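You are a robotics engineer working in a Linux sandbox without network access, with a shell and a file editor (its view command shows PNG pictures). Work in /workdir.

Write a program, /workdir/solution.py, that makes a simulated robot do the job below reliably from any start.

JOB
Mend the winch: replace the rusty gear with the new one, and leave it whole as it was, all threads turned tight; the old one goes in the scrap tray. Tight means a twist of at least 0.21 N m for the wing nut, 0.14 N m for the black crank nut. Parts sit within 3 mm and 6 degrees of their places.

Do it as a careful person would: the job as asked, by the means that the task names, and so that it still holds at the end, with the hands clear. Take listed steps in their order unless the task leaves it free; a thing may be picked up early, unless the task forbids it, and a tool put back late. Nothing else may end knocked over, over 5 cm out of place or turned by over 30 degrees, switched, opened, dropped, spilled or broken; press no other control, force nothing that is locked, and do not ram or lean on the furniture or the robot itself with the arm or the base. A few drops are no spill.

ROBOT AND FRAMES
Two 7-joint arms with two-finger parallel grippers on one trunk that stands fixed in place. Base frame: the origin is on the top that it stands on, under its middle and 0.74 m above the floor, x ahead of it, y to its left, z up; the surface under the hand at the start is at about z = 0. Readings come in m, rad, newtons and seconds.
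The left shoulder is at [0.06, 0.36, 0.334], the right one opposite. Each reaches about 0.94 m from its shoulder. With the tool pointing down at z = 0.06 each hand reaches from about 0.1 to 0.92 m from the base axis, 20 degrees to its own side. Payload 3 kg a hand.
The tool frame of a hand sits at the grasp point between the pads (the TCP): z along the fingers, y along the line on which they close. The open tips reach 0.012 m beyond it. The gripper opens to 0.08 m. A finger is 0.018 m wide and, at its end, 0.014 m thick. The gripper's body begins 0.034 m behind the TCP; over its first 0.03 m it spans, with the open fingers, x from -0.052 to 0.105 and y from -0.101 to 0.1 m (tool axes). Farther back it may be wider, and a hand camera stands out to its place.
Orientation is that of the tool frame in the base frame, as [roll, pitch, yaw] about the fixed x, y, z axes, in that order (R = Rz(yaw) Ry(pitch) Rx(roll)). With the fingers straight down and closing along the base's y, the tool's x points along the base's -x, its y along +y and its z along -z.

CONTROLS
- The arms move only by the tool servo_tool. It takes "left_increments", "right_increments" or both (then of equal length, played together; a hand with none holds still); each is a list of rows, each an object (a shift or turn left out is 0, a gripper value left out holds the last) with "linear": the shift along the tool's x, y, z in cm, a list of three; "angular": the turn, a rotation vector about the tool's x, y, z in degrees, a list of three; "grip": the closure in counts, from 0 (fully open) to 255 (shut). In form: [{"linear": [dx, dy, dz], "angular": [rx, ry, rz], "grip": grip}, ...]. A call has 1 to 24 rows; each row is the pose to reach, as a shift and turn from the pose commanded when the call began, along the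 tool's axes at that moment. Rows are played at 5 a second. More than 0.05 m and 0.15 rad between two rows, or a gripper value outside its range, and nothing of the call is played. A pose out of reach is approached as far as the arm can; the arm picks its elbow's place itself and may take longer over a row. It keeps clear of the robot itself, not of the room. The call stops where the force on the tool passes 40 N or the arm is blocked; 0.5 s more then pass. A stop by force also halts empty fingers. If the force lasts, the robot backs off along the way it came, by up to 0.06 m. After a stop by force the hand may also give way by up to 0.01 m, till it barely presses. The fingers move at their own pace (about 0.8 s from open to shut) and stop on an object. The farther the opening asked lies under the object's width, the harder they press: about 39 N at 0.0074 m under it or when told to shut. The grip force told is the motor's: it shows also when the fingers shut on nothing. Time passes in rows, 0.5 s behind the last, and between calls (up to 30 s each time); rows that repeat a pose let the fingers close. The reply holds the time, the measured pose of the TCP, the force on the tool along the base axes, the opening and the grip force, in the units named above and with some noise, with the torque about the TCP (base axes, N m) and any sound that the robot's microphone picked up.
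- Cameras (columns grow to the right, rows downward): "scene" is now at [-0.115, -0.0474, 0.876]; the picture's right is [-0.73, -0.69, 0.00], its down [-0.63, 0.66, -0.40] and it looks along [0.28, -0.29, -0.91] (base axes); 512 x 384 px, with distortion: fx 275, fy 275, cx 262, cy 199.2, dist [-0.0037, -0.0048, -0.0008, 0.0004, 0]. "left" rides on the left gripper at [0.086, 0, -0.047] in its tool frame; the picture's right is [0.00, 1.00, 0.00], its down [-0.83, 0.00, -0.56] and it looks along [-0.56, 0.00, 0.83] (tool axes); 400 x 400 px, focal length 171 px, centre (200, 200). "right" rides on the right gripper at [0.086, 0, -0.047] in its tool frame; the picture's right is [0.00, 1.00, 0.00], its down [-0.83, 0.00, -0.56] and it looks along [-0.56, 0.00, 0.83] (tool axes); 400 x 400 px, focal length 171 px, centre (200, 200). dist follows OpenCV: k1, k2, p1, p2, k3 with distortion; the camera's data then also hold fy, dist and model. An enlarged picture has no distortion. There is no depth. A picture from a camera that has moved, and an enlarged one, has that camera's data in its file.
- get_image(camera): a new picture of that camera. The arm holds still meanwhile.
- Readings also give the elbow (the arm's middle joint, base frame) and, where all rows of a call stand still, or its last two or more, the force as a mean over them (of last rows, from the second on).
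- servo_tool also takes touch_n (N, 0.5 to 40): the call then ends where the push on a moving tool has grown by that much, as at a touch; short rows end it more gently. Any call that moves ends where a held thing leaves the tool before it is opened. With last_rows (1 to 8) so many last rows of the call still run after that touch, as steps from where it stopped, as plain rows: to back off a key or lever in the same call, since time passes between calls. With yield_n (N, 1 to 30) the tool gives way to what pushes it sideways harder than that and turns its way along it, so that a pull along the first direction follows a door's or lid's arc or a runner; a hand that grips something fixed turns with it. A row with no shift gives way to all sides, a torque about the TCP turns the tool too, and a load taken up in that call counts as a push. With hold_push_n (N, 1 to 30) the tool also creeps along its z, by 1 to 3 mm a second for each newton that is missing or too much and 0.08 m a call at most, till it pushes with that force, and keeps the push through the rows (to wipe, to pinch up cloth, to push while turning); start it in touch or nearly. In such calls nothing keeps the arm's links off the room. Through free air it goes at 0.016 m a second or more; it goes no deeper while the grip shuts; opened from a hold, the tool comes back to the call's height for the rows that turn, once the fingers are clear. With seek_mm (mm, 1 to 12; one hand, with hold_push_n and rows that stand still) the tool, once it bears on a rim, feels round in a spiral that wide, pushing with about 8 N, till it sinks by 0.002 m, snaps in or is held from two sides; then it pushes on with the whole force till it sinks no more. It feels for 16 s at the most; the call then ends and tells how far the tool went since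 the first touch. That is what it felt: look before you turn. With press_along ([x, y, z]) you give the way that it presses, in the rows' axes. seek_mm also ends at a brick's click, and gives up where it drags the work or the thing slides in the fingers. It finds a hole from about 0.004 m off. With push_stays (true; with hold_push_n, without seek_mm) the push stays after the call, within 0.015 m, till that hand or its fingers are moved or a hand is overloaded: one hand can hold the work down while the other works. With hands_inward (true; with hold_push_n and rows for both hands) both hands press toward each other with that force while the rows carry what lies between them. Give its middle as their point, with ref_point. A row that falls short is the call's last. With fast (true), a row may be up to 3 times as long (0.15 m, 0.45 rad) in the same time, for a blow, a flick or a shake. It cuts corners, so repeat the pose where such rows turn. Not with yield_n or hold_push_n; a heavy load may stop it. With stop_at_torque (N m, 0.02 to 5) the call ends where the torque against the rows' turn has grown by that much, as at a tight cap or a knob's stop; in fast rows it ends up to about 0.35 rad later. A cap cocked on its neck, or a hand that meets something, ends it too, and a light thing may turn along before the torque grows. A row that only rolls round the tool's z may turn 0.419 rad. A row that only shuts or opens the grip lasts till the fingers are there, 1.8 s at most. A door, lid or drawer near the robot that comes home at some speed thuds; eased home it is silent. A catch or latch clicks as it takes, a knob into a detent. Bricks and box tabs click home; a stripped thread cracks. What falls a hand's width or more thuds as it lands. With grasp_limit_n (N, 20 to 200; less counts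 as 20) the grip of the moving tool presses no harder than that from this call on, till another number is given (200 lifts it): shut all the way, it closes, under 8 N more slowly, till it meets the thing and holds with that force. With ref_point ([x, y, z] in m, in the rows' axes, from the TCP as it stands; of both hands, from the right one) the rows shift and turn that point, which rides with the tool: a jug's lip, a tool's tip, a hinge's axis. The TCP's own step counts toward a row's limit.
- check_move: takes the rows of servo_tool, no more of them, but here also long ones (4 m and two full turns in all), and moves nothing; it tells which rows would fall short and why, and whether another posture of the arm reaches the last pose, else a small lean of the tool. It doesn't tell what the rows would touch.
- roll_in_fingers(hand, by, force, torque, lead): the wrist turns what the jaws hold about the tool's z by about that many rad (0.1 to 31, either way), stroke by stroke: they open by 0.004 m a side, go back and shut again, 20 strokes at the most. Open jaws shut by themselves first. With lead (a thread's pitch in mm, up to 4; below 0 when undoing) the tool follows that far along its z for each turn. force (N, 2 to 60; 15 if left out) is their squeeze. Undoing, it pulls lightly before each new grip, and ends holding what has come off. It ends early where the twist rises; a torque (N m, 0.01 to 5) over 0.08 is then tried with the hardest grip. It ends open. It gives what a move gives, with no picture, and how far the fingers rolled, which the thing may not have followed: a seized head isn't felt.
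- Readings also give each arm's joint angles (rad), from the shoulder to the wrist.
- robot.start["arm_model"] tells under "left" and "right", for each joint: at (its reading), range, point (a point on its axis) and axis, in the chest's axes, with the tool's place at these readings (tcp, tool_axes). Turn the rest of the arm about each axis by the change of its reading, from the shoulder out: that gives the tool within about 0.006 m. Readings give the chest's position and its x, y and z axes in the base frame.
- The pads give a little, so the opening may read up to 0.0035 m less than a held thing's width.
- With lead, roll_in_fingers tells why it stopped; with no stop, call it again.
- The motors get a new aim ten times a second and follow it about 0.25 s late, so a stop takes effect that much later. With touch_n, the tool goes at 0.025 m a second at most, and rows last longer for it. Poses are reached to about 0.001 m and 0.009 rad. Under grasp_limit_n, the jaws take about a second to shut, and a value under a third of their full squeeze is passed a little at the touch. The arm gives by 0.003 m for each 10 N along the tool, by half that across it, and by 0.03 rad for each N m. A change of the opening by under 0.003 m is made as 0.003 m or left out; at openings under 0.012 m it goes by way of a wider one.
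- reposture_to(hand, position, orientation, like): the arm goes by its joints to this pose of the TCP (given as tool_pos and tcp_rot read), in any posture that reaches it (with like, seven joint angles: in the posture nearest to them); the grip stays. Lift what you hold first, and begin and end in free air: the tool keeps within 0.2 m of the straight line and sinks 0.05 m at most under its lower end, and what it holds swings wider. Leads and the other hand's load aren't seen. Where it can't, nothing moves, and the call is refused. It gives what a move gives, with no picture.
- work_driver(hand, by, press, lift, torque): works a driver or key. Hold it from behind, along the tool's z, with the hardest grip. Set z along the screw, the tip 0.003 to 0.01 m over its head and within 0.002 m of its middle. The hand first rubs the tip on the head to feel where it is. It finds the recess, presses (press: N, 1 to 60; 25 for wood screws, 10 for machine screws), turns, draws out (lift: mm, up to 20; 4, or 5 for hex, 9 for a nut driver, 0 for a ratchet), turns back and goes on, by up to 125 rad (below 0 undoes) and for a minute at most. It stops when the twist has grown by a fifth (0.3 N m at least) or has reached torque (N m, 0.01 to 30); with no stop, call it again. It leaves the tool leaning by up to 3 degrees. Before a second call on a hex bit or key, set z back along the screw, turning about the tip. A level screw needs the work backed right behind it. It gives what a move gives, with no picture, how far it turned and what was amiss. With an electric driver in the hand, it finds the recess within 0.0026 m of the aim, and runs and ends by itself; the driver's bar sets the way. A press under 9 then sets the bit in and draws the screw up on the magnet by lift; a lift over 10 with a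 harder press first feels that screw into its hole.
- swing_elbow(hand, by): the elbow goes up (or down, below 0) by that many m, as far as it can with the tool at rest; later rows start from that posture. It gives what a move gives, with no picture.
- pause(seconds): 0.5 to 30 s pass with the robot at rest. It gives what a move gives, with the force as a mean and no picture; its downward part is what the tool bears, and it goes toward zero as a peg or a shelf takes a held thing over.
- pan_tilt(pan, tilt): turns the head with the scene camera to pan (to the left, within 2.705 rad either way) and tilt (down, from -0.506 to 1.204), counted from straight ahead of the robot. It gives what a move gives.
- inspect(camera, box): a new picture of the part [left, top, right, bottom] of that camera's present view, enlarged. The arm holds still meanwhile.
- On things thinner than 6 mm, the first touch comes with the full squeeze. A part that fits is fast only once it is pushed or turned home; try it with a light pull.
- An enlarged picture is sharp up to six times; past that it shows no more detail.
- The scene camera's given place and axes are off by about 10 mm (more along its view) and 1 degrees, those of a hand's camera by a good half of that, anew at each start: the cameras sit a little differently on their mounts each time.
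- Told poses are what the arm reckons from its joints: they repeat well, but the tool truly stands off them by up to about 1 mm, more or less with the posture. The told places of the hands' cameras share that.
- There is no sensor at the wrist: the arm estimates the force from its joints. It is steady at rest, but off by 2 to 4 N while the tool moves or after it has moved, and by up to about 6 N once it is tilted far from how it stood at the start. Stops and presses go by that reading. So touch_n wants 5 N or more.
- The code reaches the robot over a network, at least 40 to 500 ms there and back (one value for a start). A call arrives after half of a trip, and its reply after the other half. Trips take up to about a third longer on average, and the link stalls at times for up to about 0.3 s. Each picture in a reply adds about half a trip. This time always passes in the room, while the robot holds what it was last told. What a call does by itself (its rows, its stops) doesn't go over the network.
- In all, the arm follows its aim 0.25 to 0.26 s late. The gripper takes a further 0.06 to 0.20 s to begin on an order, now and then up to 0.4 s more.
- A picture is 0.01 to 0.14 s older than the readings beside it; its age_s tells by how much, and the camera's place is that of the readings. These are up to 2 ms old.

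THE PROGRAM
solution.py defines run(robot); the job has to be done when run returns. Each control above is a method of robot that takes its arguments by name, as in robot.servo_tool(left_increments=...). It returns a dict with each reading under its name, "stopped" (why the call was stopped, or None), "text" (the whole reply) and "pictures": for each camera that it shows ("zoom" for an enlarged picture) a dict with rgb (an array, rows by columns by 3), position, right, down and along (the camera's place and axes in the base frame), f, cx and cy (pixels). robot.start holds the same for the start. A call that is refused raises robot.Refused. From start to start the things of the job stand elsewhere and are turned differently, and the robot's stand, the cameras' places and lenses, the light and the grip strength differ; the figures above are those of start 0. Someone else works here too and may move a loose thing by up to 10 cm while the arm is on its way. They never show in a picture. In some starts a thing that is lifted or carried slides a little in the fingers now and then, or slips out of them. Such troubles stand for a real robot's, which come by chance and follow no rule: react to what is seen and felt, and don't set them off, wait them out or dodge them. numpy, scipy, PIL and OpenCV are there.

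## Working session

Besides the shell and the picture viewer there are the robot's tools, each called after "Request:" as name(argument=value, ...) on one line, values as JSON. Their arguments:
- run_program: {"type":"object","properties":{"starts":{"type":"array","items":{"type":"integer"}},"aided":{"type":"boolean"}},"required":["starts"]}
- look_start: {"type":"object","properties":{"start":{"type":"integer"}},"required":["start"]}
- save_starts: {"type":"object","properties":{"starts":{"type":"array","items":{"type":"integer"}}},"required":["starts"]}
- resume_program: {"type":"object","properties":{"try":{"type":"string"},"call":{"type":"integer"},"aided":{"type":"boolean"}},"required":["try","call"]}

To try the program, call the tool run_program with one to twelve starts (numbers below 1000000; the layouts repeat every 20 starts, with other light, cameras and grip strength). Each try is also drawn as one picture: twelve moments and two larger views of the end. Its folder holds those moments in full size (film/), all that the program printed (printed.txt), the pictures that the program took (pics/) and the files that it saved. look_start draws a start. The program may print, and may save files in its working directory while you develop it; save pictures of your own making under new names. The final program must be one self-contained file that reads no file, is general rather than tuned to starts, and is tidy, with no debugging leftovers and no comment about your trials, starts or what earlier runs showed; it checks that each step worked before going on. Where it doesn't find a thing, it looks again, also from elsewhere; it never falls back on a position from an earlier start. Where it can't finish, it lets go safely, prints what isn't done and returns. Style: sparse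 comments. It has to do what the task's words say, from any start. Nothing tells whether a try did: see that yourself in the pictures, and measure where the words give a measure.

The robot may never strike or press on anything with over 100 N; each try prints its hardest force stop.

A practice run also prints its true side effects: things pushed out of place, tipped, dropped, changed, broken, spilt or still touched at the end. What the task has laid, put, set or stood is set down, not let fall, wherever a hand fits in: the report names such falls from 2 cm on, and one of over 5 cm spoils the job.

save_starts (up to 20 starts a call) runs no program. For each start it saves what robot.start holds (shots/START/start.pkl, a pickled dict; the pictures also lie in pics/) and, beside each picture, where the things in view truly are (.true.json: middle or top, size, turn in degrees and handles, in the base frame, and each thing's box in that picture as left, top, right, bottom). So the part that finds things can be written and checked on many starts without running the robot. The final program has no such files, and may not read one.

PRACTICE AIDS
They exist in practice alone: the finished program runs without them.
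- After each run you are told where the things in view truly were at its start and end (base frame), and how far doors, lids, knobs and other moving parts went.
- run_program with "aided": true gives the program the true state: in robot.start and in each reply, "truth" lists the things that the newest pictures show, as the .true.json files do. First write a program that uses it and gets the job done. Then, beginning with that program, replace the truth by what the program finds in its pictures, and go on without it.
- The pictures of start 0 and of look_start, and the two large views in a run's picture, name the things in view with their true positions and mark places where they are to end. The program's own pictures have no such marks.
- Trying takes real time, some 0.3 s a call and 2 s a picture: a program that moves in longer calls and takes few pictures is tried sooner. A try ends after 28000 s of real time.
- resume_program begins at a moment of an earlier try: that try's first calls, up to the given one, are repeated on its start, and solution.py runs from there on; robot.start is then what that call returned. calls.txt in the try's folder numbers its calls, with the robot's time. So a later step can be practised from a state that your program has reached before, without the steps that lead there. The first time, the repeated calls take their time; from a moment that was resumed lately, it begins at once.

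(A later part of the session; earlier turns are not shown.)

View /tmp/m.png

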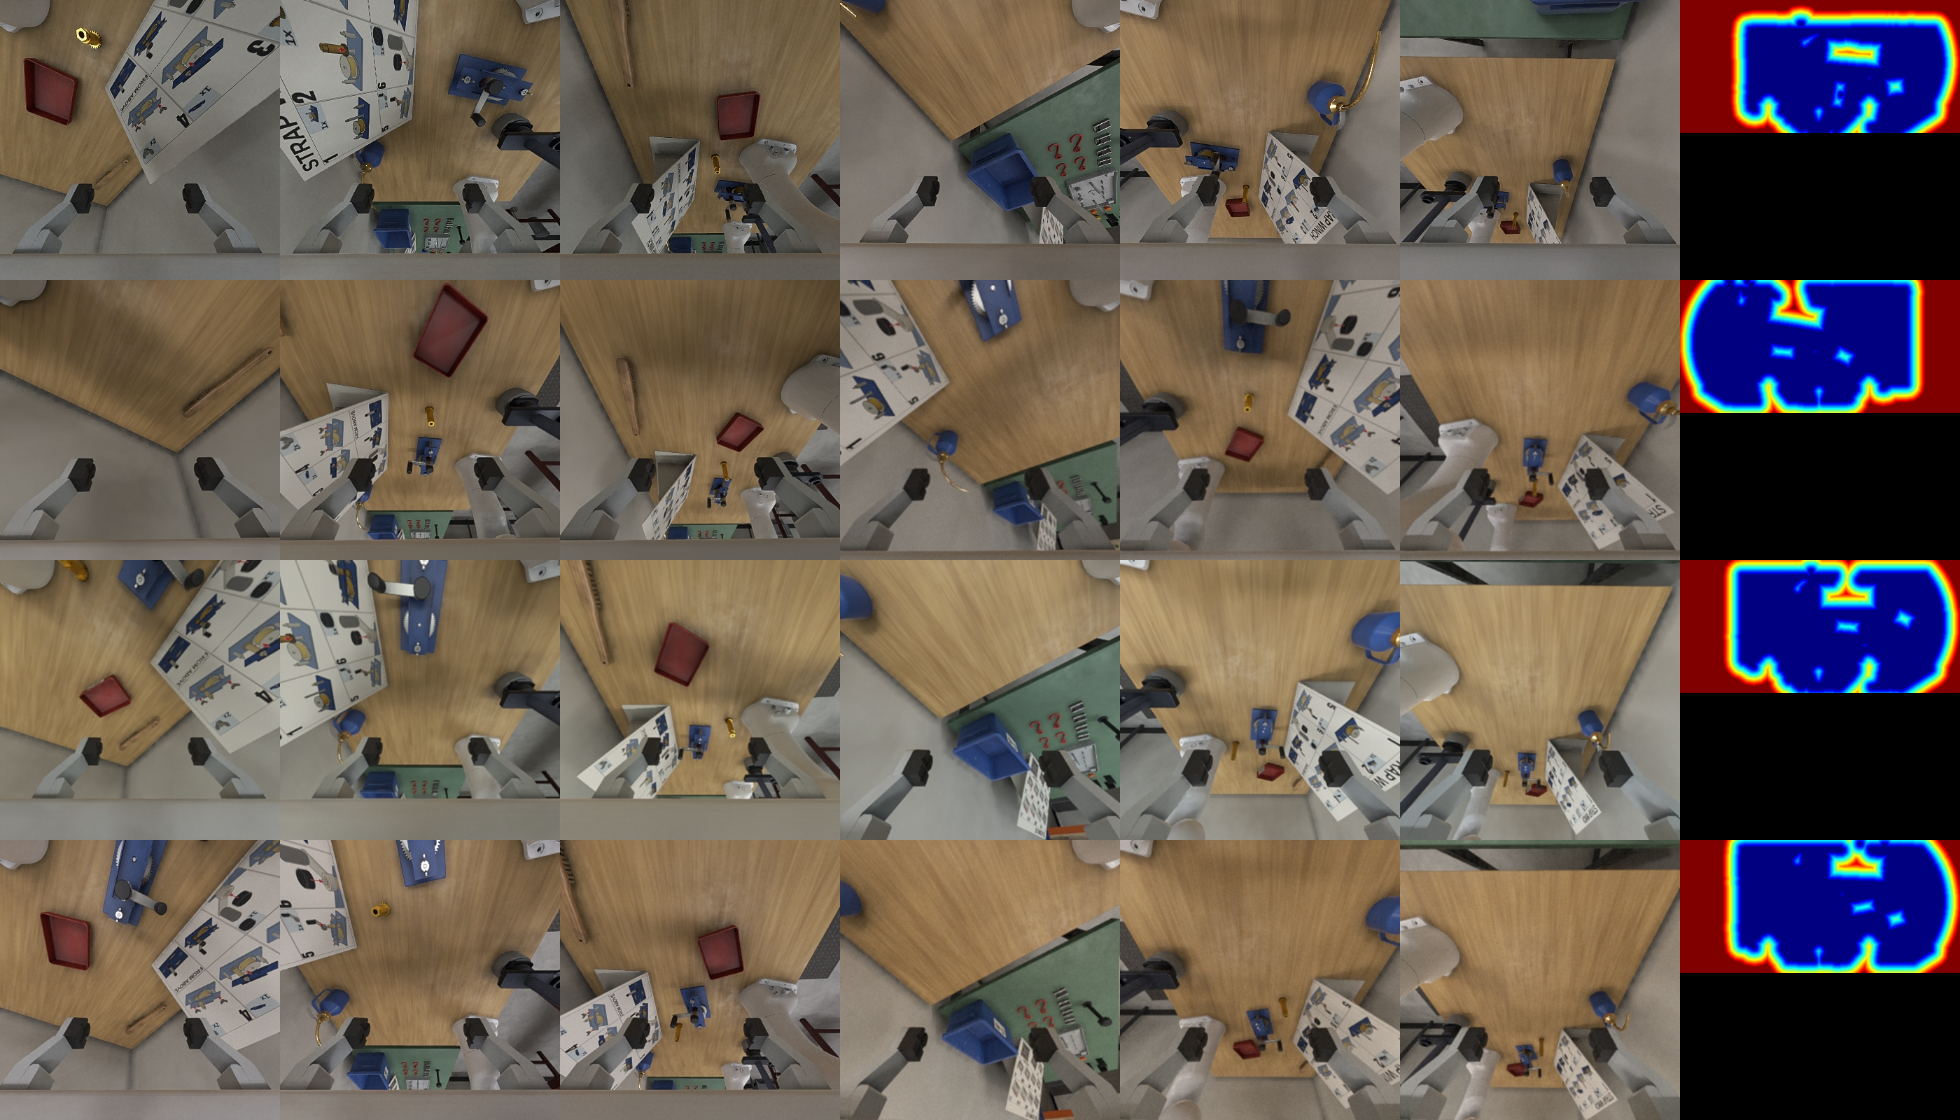

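Request:
run_program(starts=[20,21,23,24,25,26,27,29], aided=true)

```text
start 20: the program ran to its end; ended at 41 s after 19 calls; force stops 0; side effects: none; picture: runs/018_start20/film.png
truly, at the start (base frame, m): winch frame middle [0.201, -0.168, 0.055], turned -136.0 degrees; new gear middle [0.354, -0.372, 0.044], turned -142.0 degrees; winch cover plate middle [0.201, -0.168, 0.06], turned -136.0 degrees; winch crank middle [0.204, -0.214, 0.106], turned -136.0 degrees; wing nut middle [0.255, -0.115, 0.067], turned -136.0 degrees; wing nut middle [0.146, -0.221, 0.067], turned -136.0 degrees; black crank nut middle [0.18, -0.188, 0.108], turned -136.0 degrees; rusty gear middle [0.18, -0.188, 0.056], turned -136.0 degrees; winch scrap top [0.384, -0.506, 0.004], turned -118.0 degrees; oil can middle [0.63, 0.18, 0.093], turned -75.0 degrees; leaflet middle [0.597, -0.23, 0.133], turned -87.0 degrees; scrap tray middle [0.384, -0.506, 0.018], turned -118.0 degrees
truly, at the end (base frame, m): winch frame middle [0.201, -0.168, 0.055], turned -136.0 degrees; new gear middle [0.354, -0.372, 0.044], turned -142.0 degrees; winch cover plate middle [0.201, -0.168, 0.06], turned -136.0 degrees; winch crank middle [0.204, -0.214, 0.106], turned -136.0 degrees; wing nut middle [0.255, -0.115, 0.067], turned -136.0 degrees; wing nut middle [0.146, -0.221, 0.067], turned -136.0 degrees; black crank nut middle [0.18, -0.188, 0.108], turned -136.0 degrees; rusty gear middle [0.18, -0.188, 0.056], turned -136.0 degrees; winch scrap top [0.384, -0.506, 0.004], turned -118.0 degrees; scrap tray middle [0.384, -0.506, 0.018], turned -118.0 degrees
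fingers 0.7734736838773119 [-0.808 -0.148  6.223  0.569 -1.116  5.104]
fingers 0.9291502910590802 [ -0.96   -6.807 -16.506   6.427   1.501   3.017]
right [ 0.396 -0.411  0.33 ] [-0.421 -0.679  0.251  2.688  0.173  1.124  0.703]
   blue []
   gold [(array([ 0.355, -0.369]), 0.0006)]
   red [(array([ 0.383, -0.499]), 0.0079)]
right [ 0.311 -0.102  0.329] [ 0.517 -0.607  0.26   2.641  0.171  1.096 -0.918]
   blue [(array([ 0.221, -0.162]), 0.0099)]
   gold []
   red []
   out 0.8 1.0
right [ 0.303 -0.611  0.33 ] [-0.087 -0.78  -0.642  2.646 -0.464  1.204 -1.967]
   blue []
   gold [(array([ 0.352, -0.377]), 0.0014)]
   red [(array([ 0.382, -0.517]), 0.0165)]
[-0.431 -0.66  -0.34   2.663 -0.232  1.119 -0.583]
[-0.599 -0.634 -0.185  2.667 -0.126  1.101 -0.679] 0.0005028771257806792 24.8 None
left [0.396 0.411 0.329] [-0.208 -0.658  0.054  2.691  0.04   1.11   0.819]
   blue []
   gold []
   red []
left [0.311 0.102 0.33 ] [ 0.73  -0.586  0.065  2.639  0.04   1.091 -0.81 ]
   blue [(array([ 0.213, -0.142]), 0.0098)]
   gold [(array([ 0.36 , -0.381]), 0.0021)]
   red [(array([ 0.401, -0.521]), 0.0104)]
   out 0.8 0.0
   out 0.5 0.0
left [0.397 0.41  0.329] [ 0.368 -0.738 -0.471  2.681 -0.339  1.162 -1.424]
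   blue [(array([ 0.211, -0.143]), 0.0064)]
   gold [(array([ 0.359, -0.389]), 0.0021)]
   red [(array([ 0.412, -0.518]), 0.0078)]
[ 0.155 -0.686 -0.283  2.69  -0.195  1.126 -0.614]
[-0.04  -0.663 -0.101  2.693 -0.07   1.11  -0.728] 0.0005207083050165349 40.8 None

start 21: the program ran to its end; ended at 41 s after 19 calls; force stops 0; side effects: none; picture: runs/018_start21/film.png
truly, at the start (base frame, m): winch frame middle [0.261, -0.226, 0.055], turned -57.0 degrees; new gear middle [0.308, -0.413, 0.044], turned 23.0 degrees; winch cover plate middle [0.261, -0.226, 0.06], turned -57.0 degrees; winch crank middle [0.307, -0.23, 0.106], turned -57.0 degrees; black crank nut middle [0.277, -0.25, 0.108], turned -57.0 degrees; leaflet middle [0.491, -0.352, 0.133], turned -85.0 degrees; oil can middle [0.58, 0.13, 0.093], turned -75.0 degrees; scrap tray middle [0.237, -0.622, 0.018], turned -93.0 degrees; wire brush middle [0.57, -0.77, 0.02], turned -98.0 degrees
truly, at the end (base frame, m): winch frame middle [0.261, -0.226, 0.055], turned -57.0 degrees; new gear middle [0.308, -0.413, 0.044], turned 23.0 degrees; winch cover plate middle [0.261, -0.226, 0.06], turned -57.0 degrees; winch crank middle [0.307, -0.23, 0.106], turned -57.0 degrees; wing nut middle [0.22, -0.162, 0.067], turned -57.0 degrees; wing nut middle [0.303, -0.289, 0.067], turned -57.0 degrees; black crank nut middle [0.277, -0.25, 0.108], turned -57.0 degrees; rusty gear middle [0.277, -0.25, 0.056], turned -57.0 degrees; winch scrap top [0.237, -0.622, 0.004], turned -93.0 degrees; scrap tray middle [0.237, -0.622, 0.018], turned -93.0 degrees; leaflet middle [0.491, -0.352, 0.133], turned -85.0 degrees; wire brush middle [0.57, -0.77, 0.02], turned -98.0 degrees
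fingers 0.8587066782326345 [ 6.795  0.99   6.845 -1.791  5.738  4.955]
fingers 0.8458481893636404 [-1.617  1.766 12.448  4.57   2.236  4.294]
right [ 0.396 -0.411  0.33 ] [-0.478 -0.691  0.304  2.688  0.209  1.127  0.668]
   blue []
   gold [(array([ 0.308, -0.41 ]), 0.0009)]
   red [(array([ 0.228, -0.61 ]), 0.0176)]
right [ 0.31  -0.101  0.33 ] [ 0.485 -0.609  0.297  2.637  0.183  1.103 -0.929]
   blue [(array([ 0.248, -0.207]), 0.0105), (array([0.594, 0.095]), 0.0073)]
   gold [(array([ 0.581, -0.205]), 0.0006)]
   red []
   out 0.8 0.879746835443038
right [ 0.304 -0.611  0.33 ] [-0.129 -0.756 -0.604  2.646 -0.436  1.19  -1.993]
   blue [(array([ 0.273, -0.273]), 0.0088)]
   gold [(array([ 0.309, -0.417]), 0.0014)]
   red []
[-0.466 -0.651 -0.309  2.662 -0.206  1.121 -0.609]
[-0.689 -0.625 -0.103  2.665 -0.068  1.103 -0.731] 0.0005911804304650779 25.7 None
left [0.396 0.411 0.33 ] [-0.161 -0.661  0.01   2.693  0.003  1.11   0.846]
   blue []
   gold []
   red []
left [0.311 0.101 0.33 ] [ 0.794 -0.583  0.009  2.639 -0.002  1.091 -0.771]
   blue [(array([0.59 , 0.104]), 0.0078), (array([ 0.258, -0.183]), 0.0084)]
   gold [(array([ 0.307, -0.429]), 0.0015)]
   red [(array([ 0.238, -0.604]), 0.01)]
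   out 0.8 0.0
   out 0.5 0.0
left [0.396 0.411 0.33 ] [ 0.421 -0.759 -0.52   2.679 -0.379  1.178 -1.391]
   blue []
   gold [(array([ 0.262, -0.158]), 0.0007), (array([ 0.3  , -0.469]), 0.0009)]
   red [(array([ 0.233, -0.612]), 0.0068)]
[ 0.206 -0.696 -0.325  2.688 -0.234  1.134 -0.583]
[ 0.063 -0.672 -0.194  2.691 -0.14   1.119 -0.667] 0.0006985298337320601 41.4 None

start 23: the program ran to its end; ended at 38 s after 19 calls; force stops 0; side effects: none; picture: runs/018_start23/film.png
truly, at the start (base frame, m): winch frame middle [0.294, 0.166, 0.055], turned -24.0 degrees; new gear middle [0.313, 0.014, 0.044], turned 132.0 degrees; winch cover plate middle [0.294, 0.166, 0.06], turned -24.0 degrees; winch crank middle [0.335, 0.187, 0.106], turned -24.0 degrees; wing nut middle [0.224, 0.196, 0.067], turned -24.0 degrees; wing nut middle [0.364, 0.136, 0.067], turned -24.0 degrees; black crank nut middle [0.321, 0.154, 0.108], turned -24.0 degrees; winch scrap top [0.23, -0.154, 0.004], turned -162.0 degrees; leaflet middle [0.599, 0.17, 0.133], turned -84.0 degrees; oil can middle [0.63, 0.58, 0.093], turned -75.0 degrees
truly, at the end (base frame, m): winch frame middle [0.294, 0.166, 0.055], turned -24.0 degrees; new gear middle [0.313, 0.014, 0.044], turned 132.0 degrees; winch cover plate middle [0.294, 0.166, 0.06], turned -24.0 degrees; winch crank middle [0.335, 0.187, 0.106], turned -24.0 degrees; wing nut middle [0.224, 0.196, 0.067], turned -24.0 degrees; wing nut middle [0.364, 0.136, 0.067], turned -24.0 degrees; black crank nut middle [0.321, 0.154, 0.108], turned -24.0 degrees; rusty gear middle [0.321, 0.155, 0.056], turned -24.0 degrees; winch scrap top [0.23, -0.154, 0.004], turned -162.0 degrees; wire brush middle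 [0.62, -0.32, 0.02], turned -98.0 degrees; oil can middle [0.63, 0.58, 0.093], turned -75.0 degrees; scrap tray middle [0.23, -0.154, 0.018], turned -162.0 degrees
fingers 0.8259925602359361 [ 1.229 -0.559 -3.571  3.944  1.657  9.478]
fingers 0.7788982837212535 [ 0.908  7.379  7.39  -1.036 -3.415 -2.001]
right [ 0.396 -0.41   0.33 ] [-0.11  -0.66  -0.038  2.693 -0.024  1.11   0.876]
   blue []
   gold []
   red []
right [ 0.311 -0.101  0.33 ] [ 0.838 -0.585 -0.031  2.641 -0.028  1.086 -0.75 ]
   blue [(array([0.297, 0.143]), 0.0106)]
   gold [(array([0.312, 0.013]), 0.0011)]
   red []
   out 0.8 0.0
   out 0.5 0.17834394904458598
right [ 0.396 -0.411  0.33 ] [ 0.459 -0.77  -0.55   2.672 -0.401  1.194 -1.368]
   blue [(array([0.314, 0.149]), 0.0062)]
   gold [(array([0.3  , 0.051]), 0.0023)]
   red [(array([ 0.225, -0.159]), 0.0131)]
[ 0.26  -0.707 -0.375  2.684 -0.265  1.143 -0.555]
[ 0.159 -0.684 -0.284  2.688 -0.199  1.127 -0.614] 0.0008076076064961866 20.9 None
left [0.396 0.411 0.33 ] [-0.452 -0.686  0.278  2.69   0.197  1.126  0.684]
   blue []
   gold []
   red []
left [0.31  0.101 0.33 ] [ 0.503 -0.607  0.278  2.637  0.173  1.103 -0.922]
   blue [(array([0.283, 0.179]), 0.0138)]
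   gold [(array([0.312, 0.017]), 0.0011)]
   red [(array([ 0.231, -0.151]), 0.0143)]
   out 0.8 1.0
left [0.304 0.611 0.33 ] [-0.096 -0.775 -0.632  2.646 -0.461  1.201 -1.972]
   blue [(array([0.287, 0.203]), 0.0078)]
   gold [(array([0.276, 0.217]), 0.0007), (array([ 0.313, -0.044]), 0.0007)]
   red [(array([ 0.234, -0.148]), 0.0096)]
[-0.438 -0.66  -0.335  2.663 -0.223  1.121 -0.588]
[-0.607 -0.634 -0.18   2.667 -0.117  1.101 -0.684] 0.0007149455171349417 38.1 None

start 24: the program ran to its end; ended at 43 s after 20 calls; force stops 0; side effects: none; picture: runs/018_start24/film.png
truly, at the start (base frame, m): winch frame middle [0.263, 0.213, 0.055], turned -107.0 degrees; new gear middle [0.321, 0.057, 0.044], turned 31.0 degrees; winch cover plate middle [0.263, 0.213, 0.06], turned -107.0 degrees; winch crank middle [0.288, 0.175, 0.106], turned -107.0 degrees; wing nut middle [0.286, 0.286, 0.067], turned -107.0 degrees; wing nut middle [0.24, 0.141, 0.067], turned -107.0 degrees; black crank nut middle [0.254, 0.185, 0.108], turned -107.0 degrees; rusty gear middle [0.254, 0.185, 0.056], turned -107.0 degrees; winch scrap top [0.263, -0.165, 0.004], turned -174.0 degrees; leaflet middle [0.473, 0.249, 0.133], turned -94.0 degrees; oil can middle [0.63, 0.58, 0.093], turned -75.0 degrees
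truly, at the end (base frame, m): winch frame middle [0.263, 0.213, 0.055], turned -107.0 degrees; new gear middle [0.321, 0.057, 0.044], turned 31.0 degrees; winch cover plate middle [0.263, 0.213, 0.06], turned -107.0 degrees; winch crank middle [0.288, 0.175, 0.106], turned -107.0 degrees; wing nut middle [0.286, 0.286, 0.067], turned -107.0 degrees; wing nut middle [0.24, 0.141, 0.067], turned -107.0 degrees; black crank nut middle [0.254, 0.185, 0.108], turned -107.0 degrees; rusty gear middle [0.254, 0.185, 0.056], turned -107.0 degrees; winch scrap top [0.263, -0.165, 0.004], turned -174.0 degrees; wire brush middle [0.62, -0.32, 0.02], turned -98.0 degrees; scrap tray middle [0.263, -0.165, 0.018], turned -174.0 degrees; oil can middle [0.63, 0.58, 0.093], turned -75.0 degrees
fingers 0.739936190235137 [ 1.004 -4.674  2.879  3.835 -2.788  0.115]
fingers 0.7955230973665616 [-5.635 -8.819 -5.801  4.06  -1.215 -0.114]
right [ 0.396 -0.41   0.33 ] [-0.18  -0.661  0.028  2.693  0.021  1.112  0.836]
   blue []
   gold []
   red []
right [ 0.311 -0.101  0.33 ] [ 0.777 -0.585  0.024  2.641  0.01   1.087 -0.782]
   blue [(array([0.258, 0.14 ]), 0.0062)]
   gold [(array([0.321, 0.053]), 0.0013)]
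   red [(array([ 0.262, -0.17 ]), 0.0099)]
   out 0.8 0.0
   out 0.5 0.12101910828025478
right [ 0.396 -0.411  0.331] [ 0.408 -0.752 -0.511  2.676 -0.363  1.178 -1.405]
   blue []
   gold [(array([0.321, 0.055]), 0.0016)]
   red [(array([ 0.255, -0.172]), 0.0128)]
[ 0.194 -0.693 -0.316  2.684 -0.222  1.136 -0.593]
[ 0.04  -0.67  -0.176  2.69  -0.122  1.119 -0.681] 0.0006719310328466898 24.6 None
left [0.397 0.411 0.33 ] [-0.377 -0.672  0.211  2.688  0.145  1.119  0.728]
   blue []
   gold []
   red []
left [0.311 0.102 0.33 ] [ 0.565 -0.599  0.22   2.639  0.133  1.098 -0.883]
   blue [(array([0.274, 0.237]), 0.0132)]
   gold [(array([0.323, 0.063]), 0.0009)]
   red [(array([ 0.264, -0.161]), 0.0141)]
   out 0.8 1.0
left [0.303 0.612 0.33 ] [-0.049 -0.798 -0.674  2.639 -0.49   1.22  -1.946]
   blue [(array([0.271, 0.262]), 0.0086)]
   gold []
   red [(array([ 0.264, -0.167]), 0.0096)]
[-0.394 -0.668 -0.372  2.662 -0.255  1.124 -0.567]
[-0.546 -0.641 -0.234  2.665 -0.159  1.107 -0.651] 0.0006157653823742266 43.2 None

start 25: the program ran to its end; ended at 38 s after 19 calls; force stops 0; side effects: none; picture: runs/018_start25/film.png
truly, at the start (base frame, m): winch frame middle [0.337, 0.196, 0.055], turned -95.0 degrees; new gear middle [0.358, 0.058, 0.044], turned 88.0 degrees; winch cover plate middle [0.337, 0.196, 0.06], turned -95.0 degrees; winch crank middle [0.37, 0.164, 0.106], turned -95.0 degrees; wing nut middle [0.343, 0.272, 0.067], turned -95.0 degrees; wing nut middle [0.331, 0.12, 0.067], turned -95.0 degrees; black crank nut middle [0.334, 0.167, 0.108], turned -95.0 degrees; rusty gear middle [0.335, 0.167, 0.056], turned -95.0 degrees; winch scrap top [0.291, -0.176, 0.004], turned -85.0 degrees; leaflet middle [0.557, 0.156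, 0.133], turned -86.0 degrees; oil can middle [0.63, 0.58, 0.093], turned -75.0 degrees; scrap tray middle [0.291, -0.176, 0.018], turned -85.0 degrees
truly, at the end (base frame, m): winch frame middle [0.337, 0.196, 0.055], turned -95.0 degrees; new gear middle [0.358, 0.058, 0.044], turned 88.0 degrees; winch cover plate middle [0.337, 0.196, 0.06], turned -95.0 degrees; winch crank middle [0.37, 0.164, 0.106], turned -95.0 degrees; wing nut middle [0.343, 0.272, 0.067], turned -95.0 degrees; wing nut middle [0.331, 0.12, 0.067], turned -95.0 degrees; black crank nut middle [0.334, 0.167, 0.108], turned -95.0 degrees; rusty gear middle [0.335, 0.167, 0.056], turned -95.0 degrees; winch scrap top [0.291, -0.176, 0.004], turned -85.0 degrees; wire brush middle [0.62, -0.32, 0.02], turned -98.0 degrees; scrap tray middle [0.291, -0.176, 0.018], turned -85.0 degrees; oil can middle [0.63, 0.58, 0.093], turned -75.0 degrees
fingers 0.9249272833697678 [ 3.204 -2.466 -0.254  3.2   -0.999 -3.395]
fingers 0.8623216028479996 [ 1.73   1.204 -1.985 -0.998  6.594  9.361]
right [ 0.396 -0.411  0.329] [-0.061 -0.66  -0.084  2.693 -0.054  1.108  0.899]
   blue []
   gold []
   red []
right [ 0.31  -0.102  0.33 ] [ 0.902 -0.588 -0.093  2.641 -0.063  1.089 -0.721]
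   blue [(array([0.327, 0.135]), 0.0063)]
   gold [(array([0.357, 0.05 ]), 0.0012)]
   red [(array([ 0.291, -0.176]), 0.0136)]
   out 0.8 0.0
   out 0.5 0.1337579617834395
right [ 0.397 -0.411  0.33 ] [ 0.51  -0.792 -0.595  2.669 -0.438  1.208 -1.337]
   blue []
   gold [(array([0.358, 0.043]), 0.0015)]
   red [(array([ 0.282, -0.188]), 0.0069)]
[ 0.305 -0.719 -0.421  2.683 -0.297  1.15  -0.531]
[ 0.213 -0.696 -0.337  2.686 -0.234  1.133 -0.583] 0.0008713592063362703 21.0 None
left [0.396 0.411 0.331] [-0.506 -0.698  0.328  2.688  0.23   1.133  0.651]
   blue []
   gold []
   red []
left [0.31  0.102 0.33 ] [ 0.445 -0.62   0.328  2.637  0.213  1.108 -0.955]
   blue [(array([0.335, 0.221]), 0.014)]
   gold [(array([0.356, 0.063]), 0.001)]
   red [(array([ 0.288, -0.161]), 0.0139)]
   out 0.8 1.0
left [0.304 0.611 0.329] [-0.141 -0.747 -0.597  2.646 -0.422  1.189 -2.007]
   blue [(array([0.332, 0.248]), 0.0074)]
   gold []
   red [(array([ 0.285, -0.148]), 0.0095)]
[-0.48  -0.653 -0.297  2.667 -0.197  1.112 -0.613]
[-0.48  -0.653 -0.297  2.667 -0.197  1.112 -0.616] 0.0004325900447708619 38.0 None

start 26: the program ran to its end; ended at 42 s after 20 calls; force stops 0; side effects: none; picture: runs/018_start26/film.png
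truly, at the start (base frame, m): winch frame middle [0.212, -0.198, 0.055], turned -115.0 degrees; new gear middle [0.437, -0.259, 0.044], turned -150.0 degrees; winch cover plate middle [0.212, -0.198, 0.06], turned -115.0 degrees; winch crank middle [0.232, -0.239, 0.106], turned -115.0 degrees; wing nut middle [0.244, -0.128, 0.067], turned -115.0 degrees; black crank nut middle [0.2, -0.224, 0.108], turned -115.0 degrees; rusty gear middle [0.2, -0.224, 0.056], turned -115.0 degrees; winch scrap top [0.329, -0.464, 0.004], turned -132.0 degrees; leaflet middle [0.617, -0.241, 0.133], turned -89.0 degrees; scrap tray middle [0.329, -0.464, 0.018], turned -132.0 degrees; oil can middle [0.63, 0.18, 0.093], turned -75.0 degrees
truly, at the end (base frame, m): winch frame middle [0.212, -0.198, 0.055], turned -115.0 degrees; new gear middle [0.437, -0.259, 0.044], turned -150.0 degrees; winch cover plate middle [0.212, -0.198, 0.06], turned -115.0 degrees; winch crank middle [0.232, -0.239, 0.106], turned -115.0 degrees; black crank nut middle [0.2, -0.224, 0.108], turned -115.0 degrees; rusty gear middle [0.2, -0.224, 0.056], turned -115.0 degrees; winch scrap top [0.329, -0.464, 0.004], turned -132.0 degrees; scrap tray middle [0.329, -0.464, 0.018], turned -132.0 degrees
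fingers 0.8405283436620953 [ 0.358  1.693  3.171 -0.086  6.101  2.693]
fingers 0.3786551484293625 [ -7.87  -13.857 -21.389  -0.256  -5.301  -9.228]
right [ 0.396 -0.411  0.33 ] [-0.356 -0.672  0.194  2.691  0.131  1.117  0.742]
   blue []
   gold [(array([ 0.436, -0.258]), 0.0014)]
   red []
right [ 0.31  -0.101  0.33 ] [ 0.586 -0.597  0.202  2.637  0.122  1.096 -0.873]
   blue [(array([ 0.224, -0.179]), 0.0096)]
   gold [(array([ 0.437, -0.261]), 0.0017)]
   red []
   out 0.8 1.0
right [ 0.303 -0.611  0.33 ] [-0.019 -0.812 -0.693  2.637 -0.515  1.236 -1.925]
   blue []
   gold [(array([ 0.437, -0.264]), 0.0017)]
   red [(array([ 0.326, -0.473]), 0.0159)]
[-0.367 -0.672 -0.396  2.656 -0.271  1.136 -0.55 ]
[-0.529 -0.641 -0.25   2.662 -0.168  1.115 -0.644] 0.00041480177169509066 26.1 None
left [0.396 0.411 0.331] [-0.538 -0.703  0.356  2.684  0.248  1.141  0.639]
   blue []
   gold []
   red []
left [0.311 0.102 0.33 ] [ 0.419 -0.621  0.354  2.632  0.222  1.115 -0.965]
   blue [(array([0.615, 0.176]), 0.007), (array([ 0.204, -0.146]), 0.0086)]
   gold [(array([ 0.423, -0.24 ]), 0.0015)]
   red [(array([ 0.322, -0.446]), 0.0114)]
   out 0.8 0.0
   out 0.5 0.0
left [0.396 0.411 0.331] [ 0.056 -0.674 -0.194  2.69  -0.127  1.119 -1.609]
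   blue []
   gold [(array([ 0.422, -0.235]), 0.0014)]
   red [(array([ 0.323, -0.444]), 0.0095)]
[-0.138 -0.663 -0.012  2.695 -0.007  1.107 -0.778]
[-0.138 -0.663 -0.012  2.695 -0.007  1.107 -0.782] 0.0004792886612033207 41.4 None

start 27: the program ran to its end; ended at 47 s after 20 calls; force stops 0; side effects: none; picture: runs/018_start27/film.png
truly, at the start (base frame, m): winch frame middle [0.324, 0.105, 0.055], turned -76.0 degrees; new gear middle [0.181, -0.246, 0.044], turned -129.0 degrees; winch cover plate middle [0.324, 0.105, 0.06], turned -76.0 degrees; winch crank middle [0.365, 0.085, 0.106], turned -76.0 degrees; wing nut middle [0.306, 0.179, 0.067], turned -76.0 degrees; wing nut middle [0.342, 0.031, 0.067], turned -76.0 degrees; black crank nut middle [0.331, 0.077, 0.108], turned -76.0 degrees; rusty gear middle [0.331, 0.077, 0.056], turned -76.0 degrees; winch scrap top [0.317, -0.123, 0.004], turned 164.0 degrees; leaflet middle [0.556, -0.04, 0.133], turned -83.0 degrees; oil can middle [0.63, 0.38, 0.093], turned -75.0 degrees; scrap tray middle [0.317, -0.123, 0.018], turned 164.0 degrees
truly, at the end (base frame, m): winch frame middle [0.324, 0.105, 0.055], turned -76.0 degrees; new gear middle [0.181, -0.246, 0.044], turned -129.0 degrees; winch cover plate middle [0.324, 0.105, 0.06], turned -76.0 degrees; winch crank middle [0.365, 0.085, 0.106], turned -76.0 degrees; wing nut middle [0.306, 0.179, 0.067], turned -76.0 degrees; wing nut middle [0.342, 0.031, 0.067], turned -76.0 degrees; black crank nut middle [0.331, 0.077, 0.108], turned -76.0 degrees; rusty gear middle [0.331, 0.077, 0.056], turned -76.0 degrees; winch scrap top [0.317, -0.123, 0.004], turned 164.0 degrees; wire brush middle [0.62, -0.52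, 0.02], turned -98.0 degrees
fingers 0.8504329313859921 [  2.47  -10.104  -7.88    4.617   2.418  -1.086]
fingers 0.8325065839802378 [ 0.415 -4.607 -6.681  3.462 -0.547 -1.188]
right [ 0.396 -0.411  0.33 ] [ 0.182 -0.689 -0.304  2.688 -0.213  1.131  1.037]
   blue []
   gold []
   red []
right [ 0.311 -0.101  0.33 ] [ 1.176 -0.621 -0.349  2.634 -0.22   1.11  -0.583]
   blue [(array([0.327, 0.063]), 0.009)]
   gold [(array([ 0.185, -0.245]), 0.0012)]
   red [(array([ 0.32 , -0.127]), 0.0183)]
   out 0.8 1.0
right [ 0.304 -0.611  0.329] [ 0.414 -1.199 -0.958  2.585 -0.862  1.546 -1.606]
   blue []
   gold [(array([ 0.186, -0.247]), 0.0016)]
   red [(array([ 0.32, -0.13]), 0.013)]
[ 0.124 -0.909 -0.799  2.627 -0.628  1.307 -0.229]
[-0.6   -0.634 -0.183  2.667 -0.124  1.107 -0.675] 0.0006788612113957888 28.5 None
left [0.396 0.411 0.33 ] [-0.3   -0.667  0.141  2.691  0.093  1.114  0.775]
   blue []
   gold []
   red []
left [0.31  0.102 0.329] [ 0.653 -0.593  0.141  2.642  0.084  1.091 -0.841]
   blue [(array([0.315, 0.141]), 0.0102)]
   gold [(array([ 0.18, -0.24]), 0.0017)]
   red [(array([ 0.317, -0.117]), 0.0131)]
   out 0.8 0.6360759493670886
left [0.303 0.611 0.33 ] [ 0.028 -0.843 -0.733  2.635 -0.552  1.253 -1.894]
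   blue [(array([0.316, 0.16 ]), 0.0062)]
   gold [(array([ 0.182, -0.225]), 0.0013)]
   red [(array([ 0.308, -0.123]), 0.0076)]
[-0.325 -0.684 -0.436  2.658 -0.302  1.14  -0.522]
[-0.412 -0.663 -0.356  2.66  -0.244  1.124 -0.576] 0.0001707696006247774 47.3 None

start 29: the program ran to its end; ended at 42 s after 18 calls; force stops 0; side effects: none; picture: runs/018_start29/film.png
truly, at the start (base frame, m): winch frame middle [0.29, 0.096, 0.055], turned -83.0 degrees; new gear middle [0.148, 0.059, 0.044], turned -73.0 degrees; winch cover plate middle [0.29, 0.096, 0.06], turned -83.0 degrees; winch crank middle [0.329, 0.072, 0.106], turned -83.0 degrees; wing nut middle [0.28, 0.172, 0.067], turned -83.0 degrees; wing nut middle [0.3, 0.021, 0.067], turned -83.0 degrees; black crank nut middle [0.294, 0.067, 0.108], turned -83.0 degrees; rusty gear middle [0.294, 0.068, 0.056], turned -83.0 degrees; winch scrap top [0.182, -0.165, 0.004], turned -3.0 degrees; leaflet middle [0.52, -0.038, 0.133], turned -86.0 degrees; oil can middle [0.58, 0.43, 0.093], turned -75.0 degrees
truly, at the end (base frame, m): winch frame middle [0.29, 0.096, 0.055], turned -83.0 degrees; new gear middle [0.148, 0.059, 0.044], turned -73.0 degrees; winch cover plate middle [0.29, 0.096, 0.06], turned -83.0 degrees; winch crank middle [0.329, 0.072, 0.106], turned -83.0 degrees; wing nut middle [0.28, 0.172, 0.067], turned -83.0 degrees; wing nut middle [0.3, 0.021, 0.067], turned -83.0 degrees; black crank nut middle [0.294, 0.067, 0.108], turned -83.0 degrees; rusty gear middle [0.294, 0.068, 0.056], turned -83.0 degrees; winch scrap top [0.182, -0.165, 0.004], turned -3.0 degrees; wire brush middle [0.57, -0.47, 0.02], turned -98.0 degrees
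fingers 0.8810890370743968 [ 0.528 -2.419 -5.232  6.131 -4.294 -6.791]
fingers 0.8110878735719127 [-2.441  7.204  4.216 -0.221 -0.082 -5.431]
right [ 0.396 -0.411  0.329] [-0.229 -0.661  0.073  2.693  0.051  1.11   0.815]
   blue []
   gold []
   red []
right [ 0.31  -0.102  0.33 ] [ 0.733 -0.588  0.065  2.644  0.037  1.084 -0.803]
   blue [(array([0.293, 0.048]), 0.0081)]
   gold [(array([0.148, 0.056]), 0.0014)]
   red []
   out 0.8 0.9145569620253164
right [ 0.303 -0.612  0.329] [ 0.098 -0.888 -0.787  2.627 -0.602  1.288 -1.85 ]
   blue []
   gold [(array([0.149, 0.056]), 0.0015)]
   red [(array([ 0.183, -0.163]), 0.0104)]
[-0.246 -0.709 -0.506  2.656 -0.354  1.154 -0.482]
[-0.546 -0.639 -0.234  2.665 -0.157  1.108 -0.651] 0.00024184579046420532 23.7 None
left [0.397 0.411 0.331] [-0.248 -0.661  0.093  2.691  0.061  1.112  0.806]
   blue []
   gold []
   red []
left [0.311 0.101 0.33 ] [ 0.696 -0.585  0.099  2.637  0.056  1.091 -0.819]
   blue [(array([0.284, 0.134]), 0.0105)]
   gold [(array([0.146, 0.062]), 0.0014)]
   red [(array([ 0.176, -0.154]), 0.0152)]
   out 0.8 1.0
left [0.303 0.611 0.33 ] [ 0.07  -0.874 -0.763  2.63  -0.586  1.276 -1.859]
   blue [(array([0.584, 0.404]), 0.0068), (array([0.284, 0.154]), 0.007)]
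   gold [(array([0.144, 0.067]), 0.0019)]
   red [(array([ 0.177, -0.142]), 0.011)]
[-0.271 -0.703 -0.483  2.656 -0.337  1.152 -0.49 ]
[-0.651 -0.63  -0.136  2.667 -0.093  1.101 -0.703] 0.0002960819017320611 42.3 None
```

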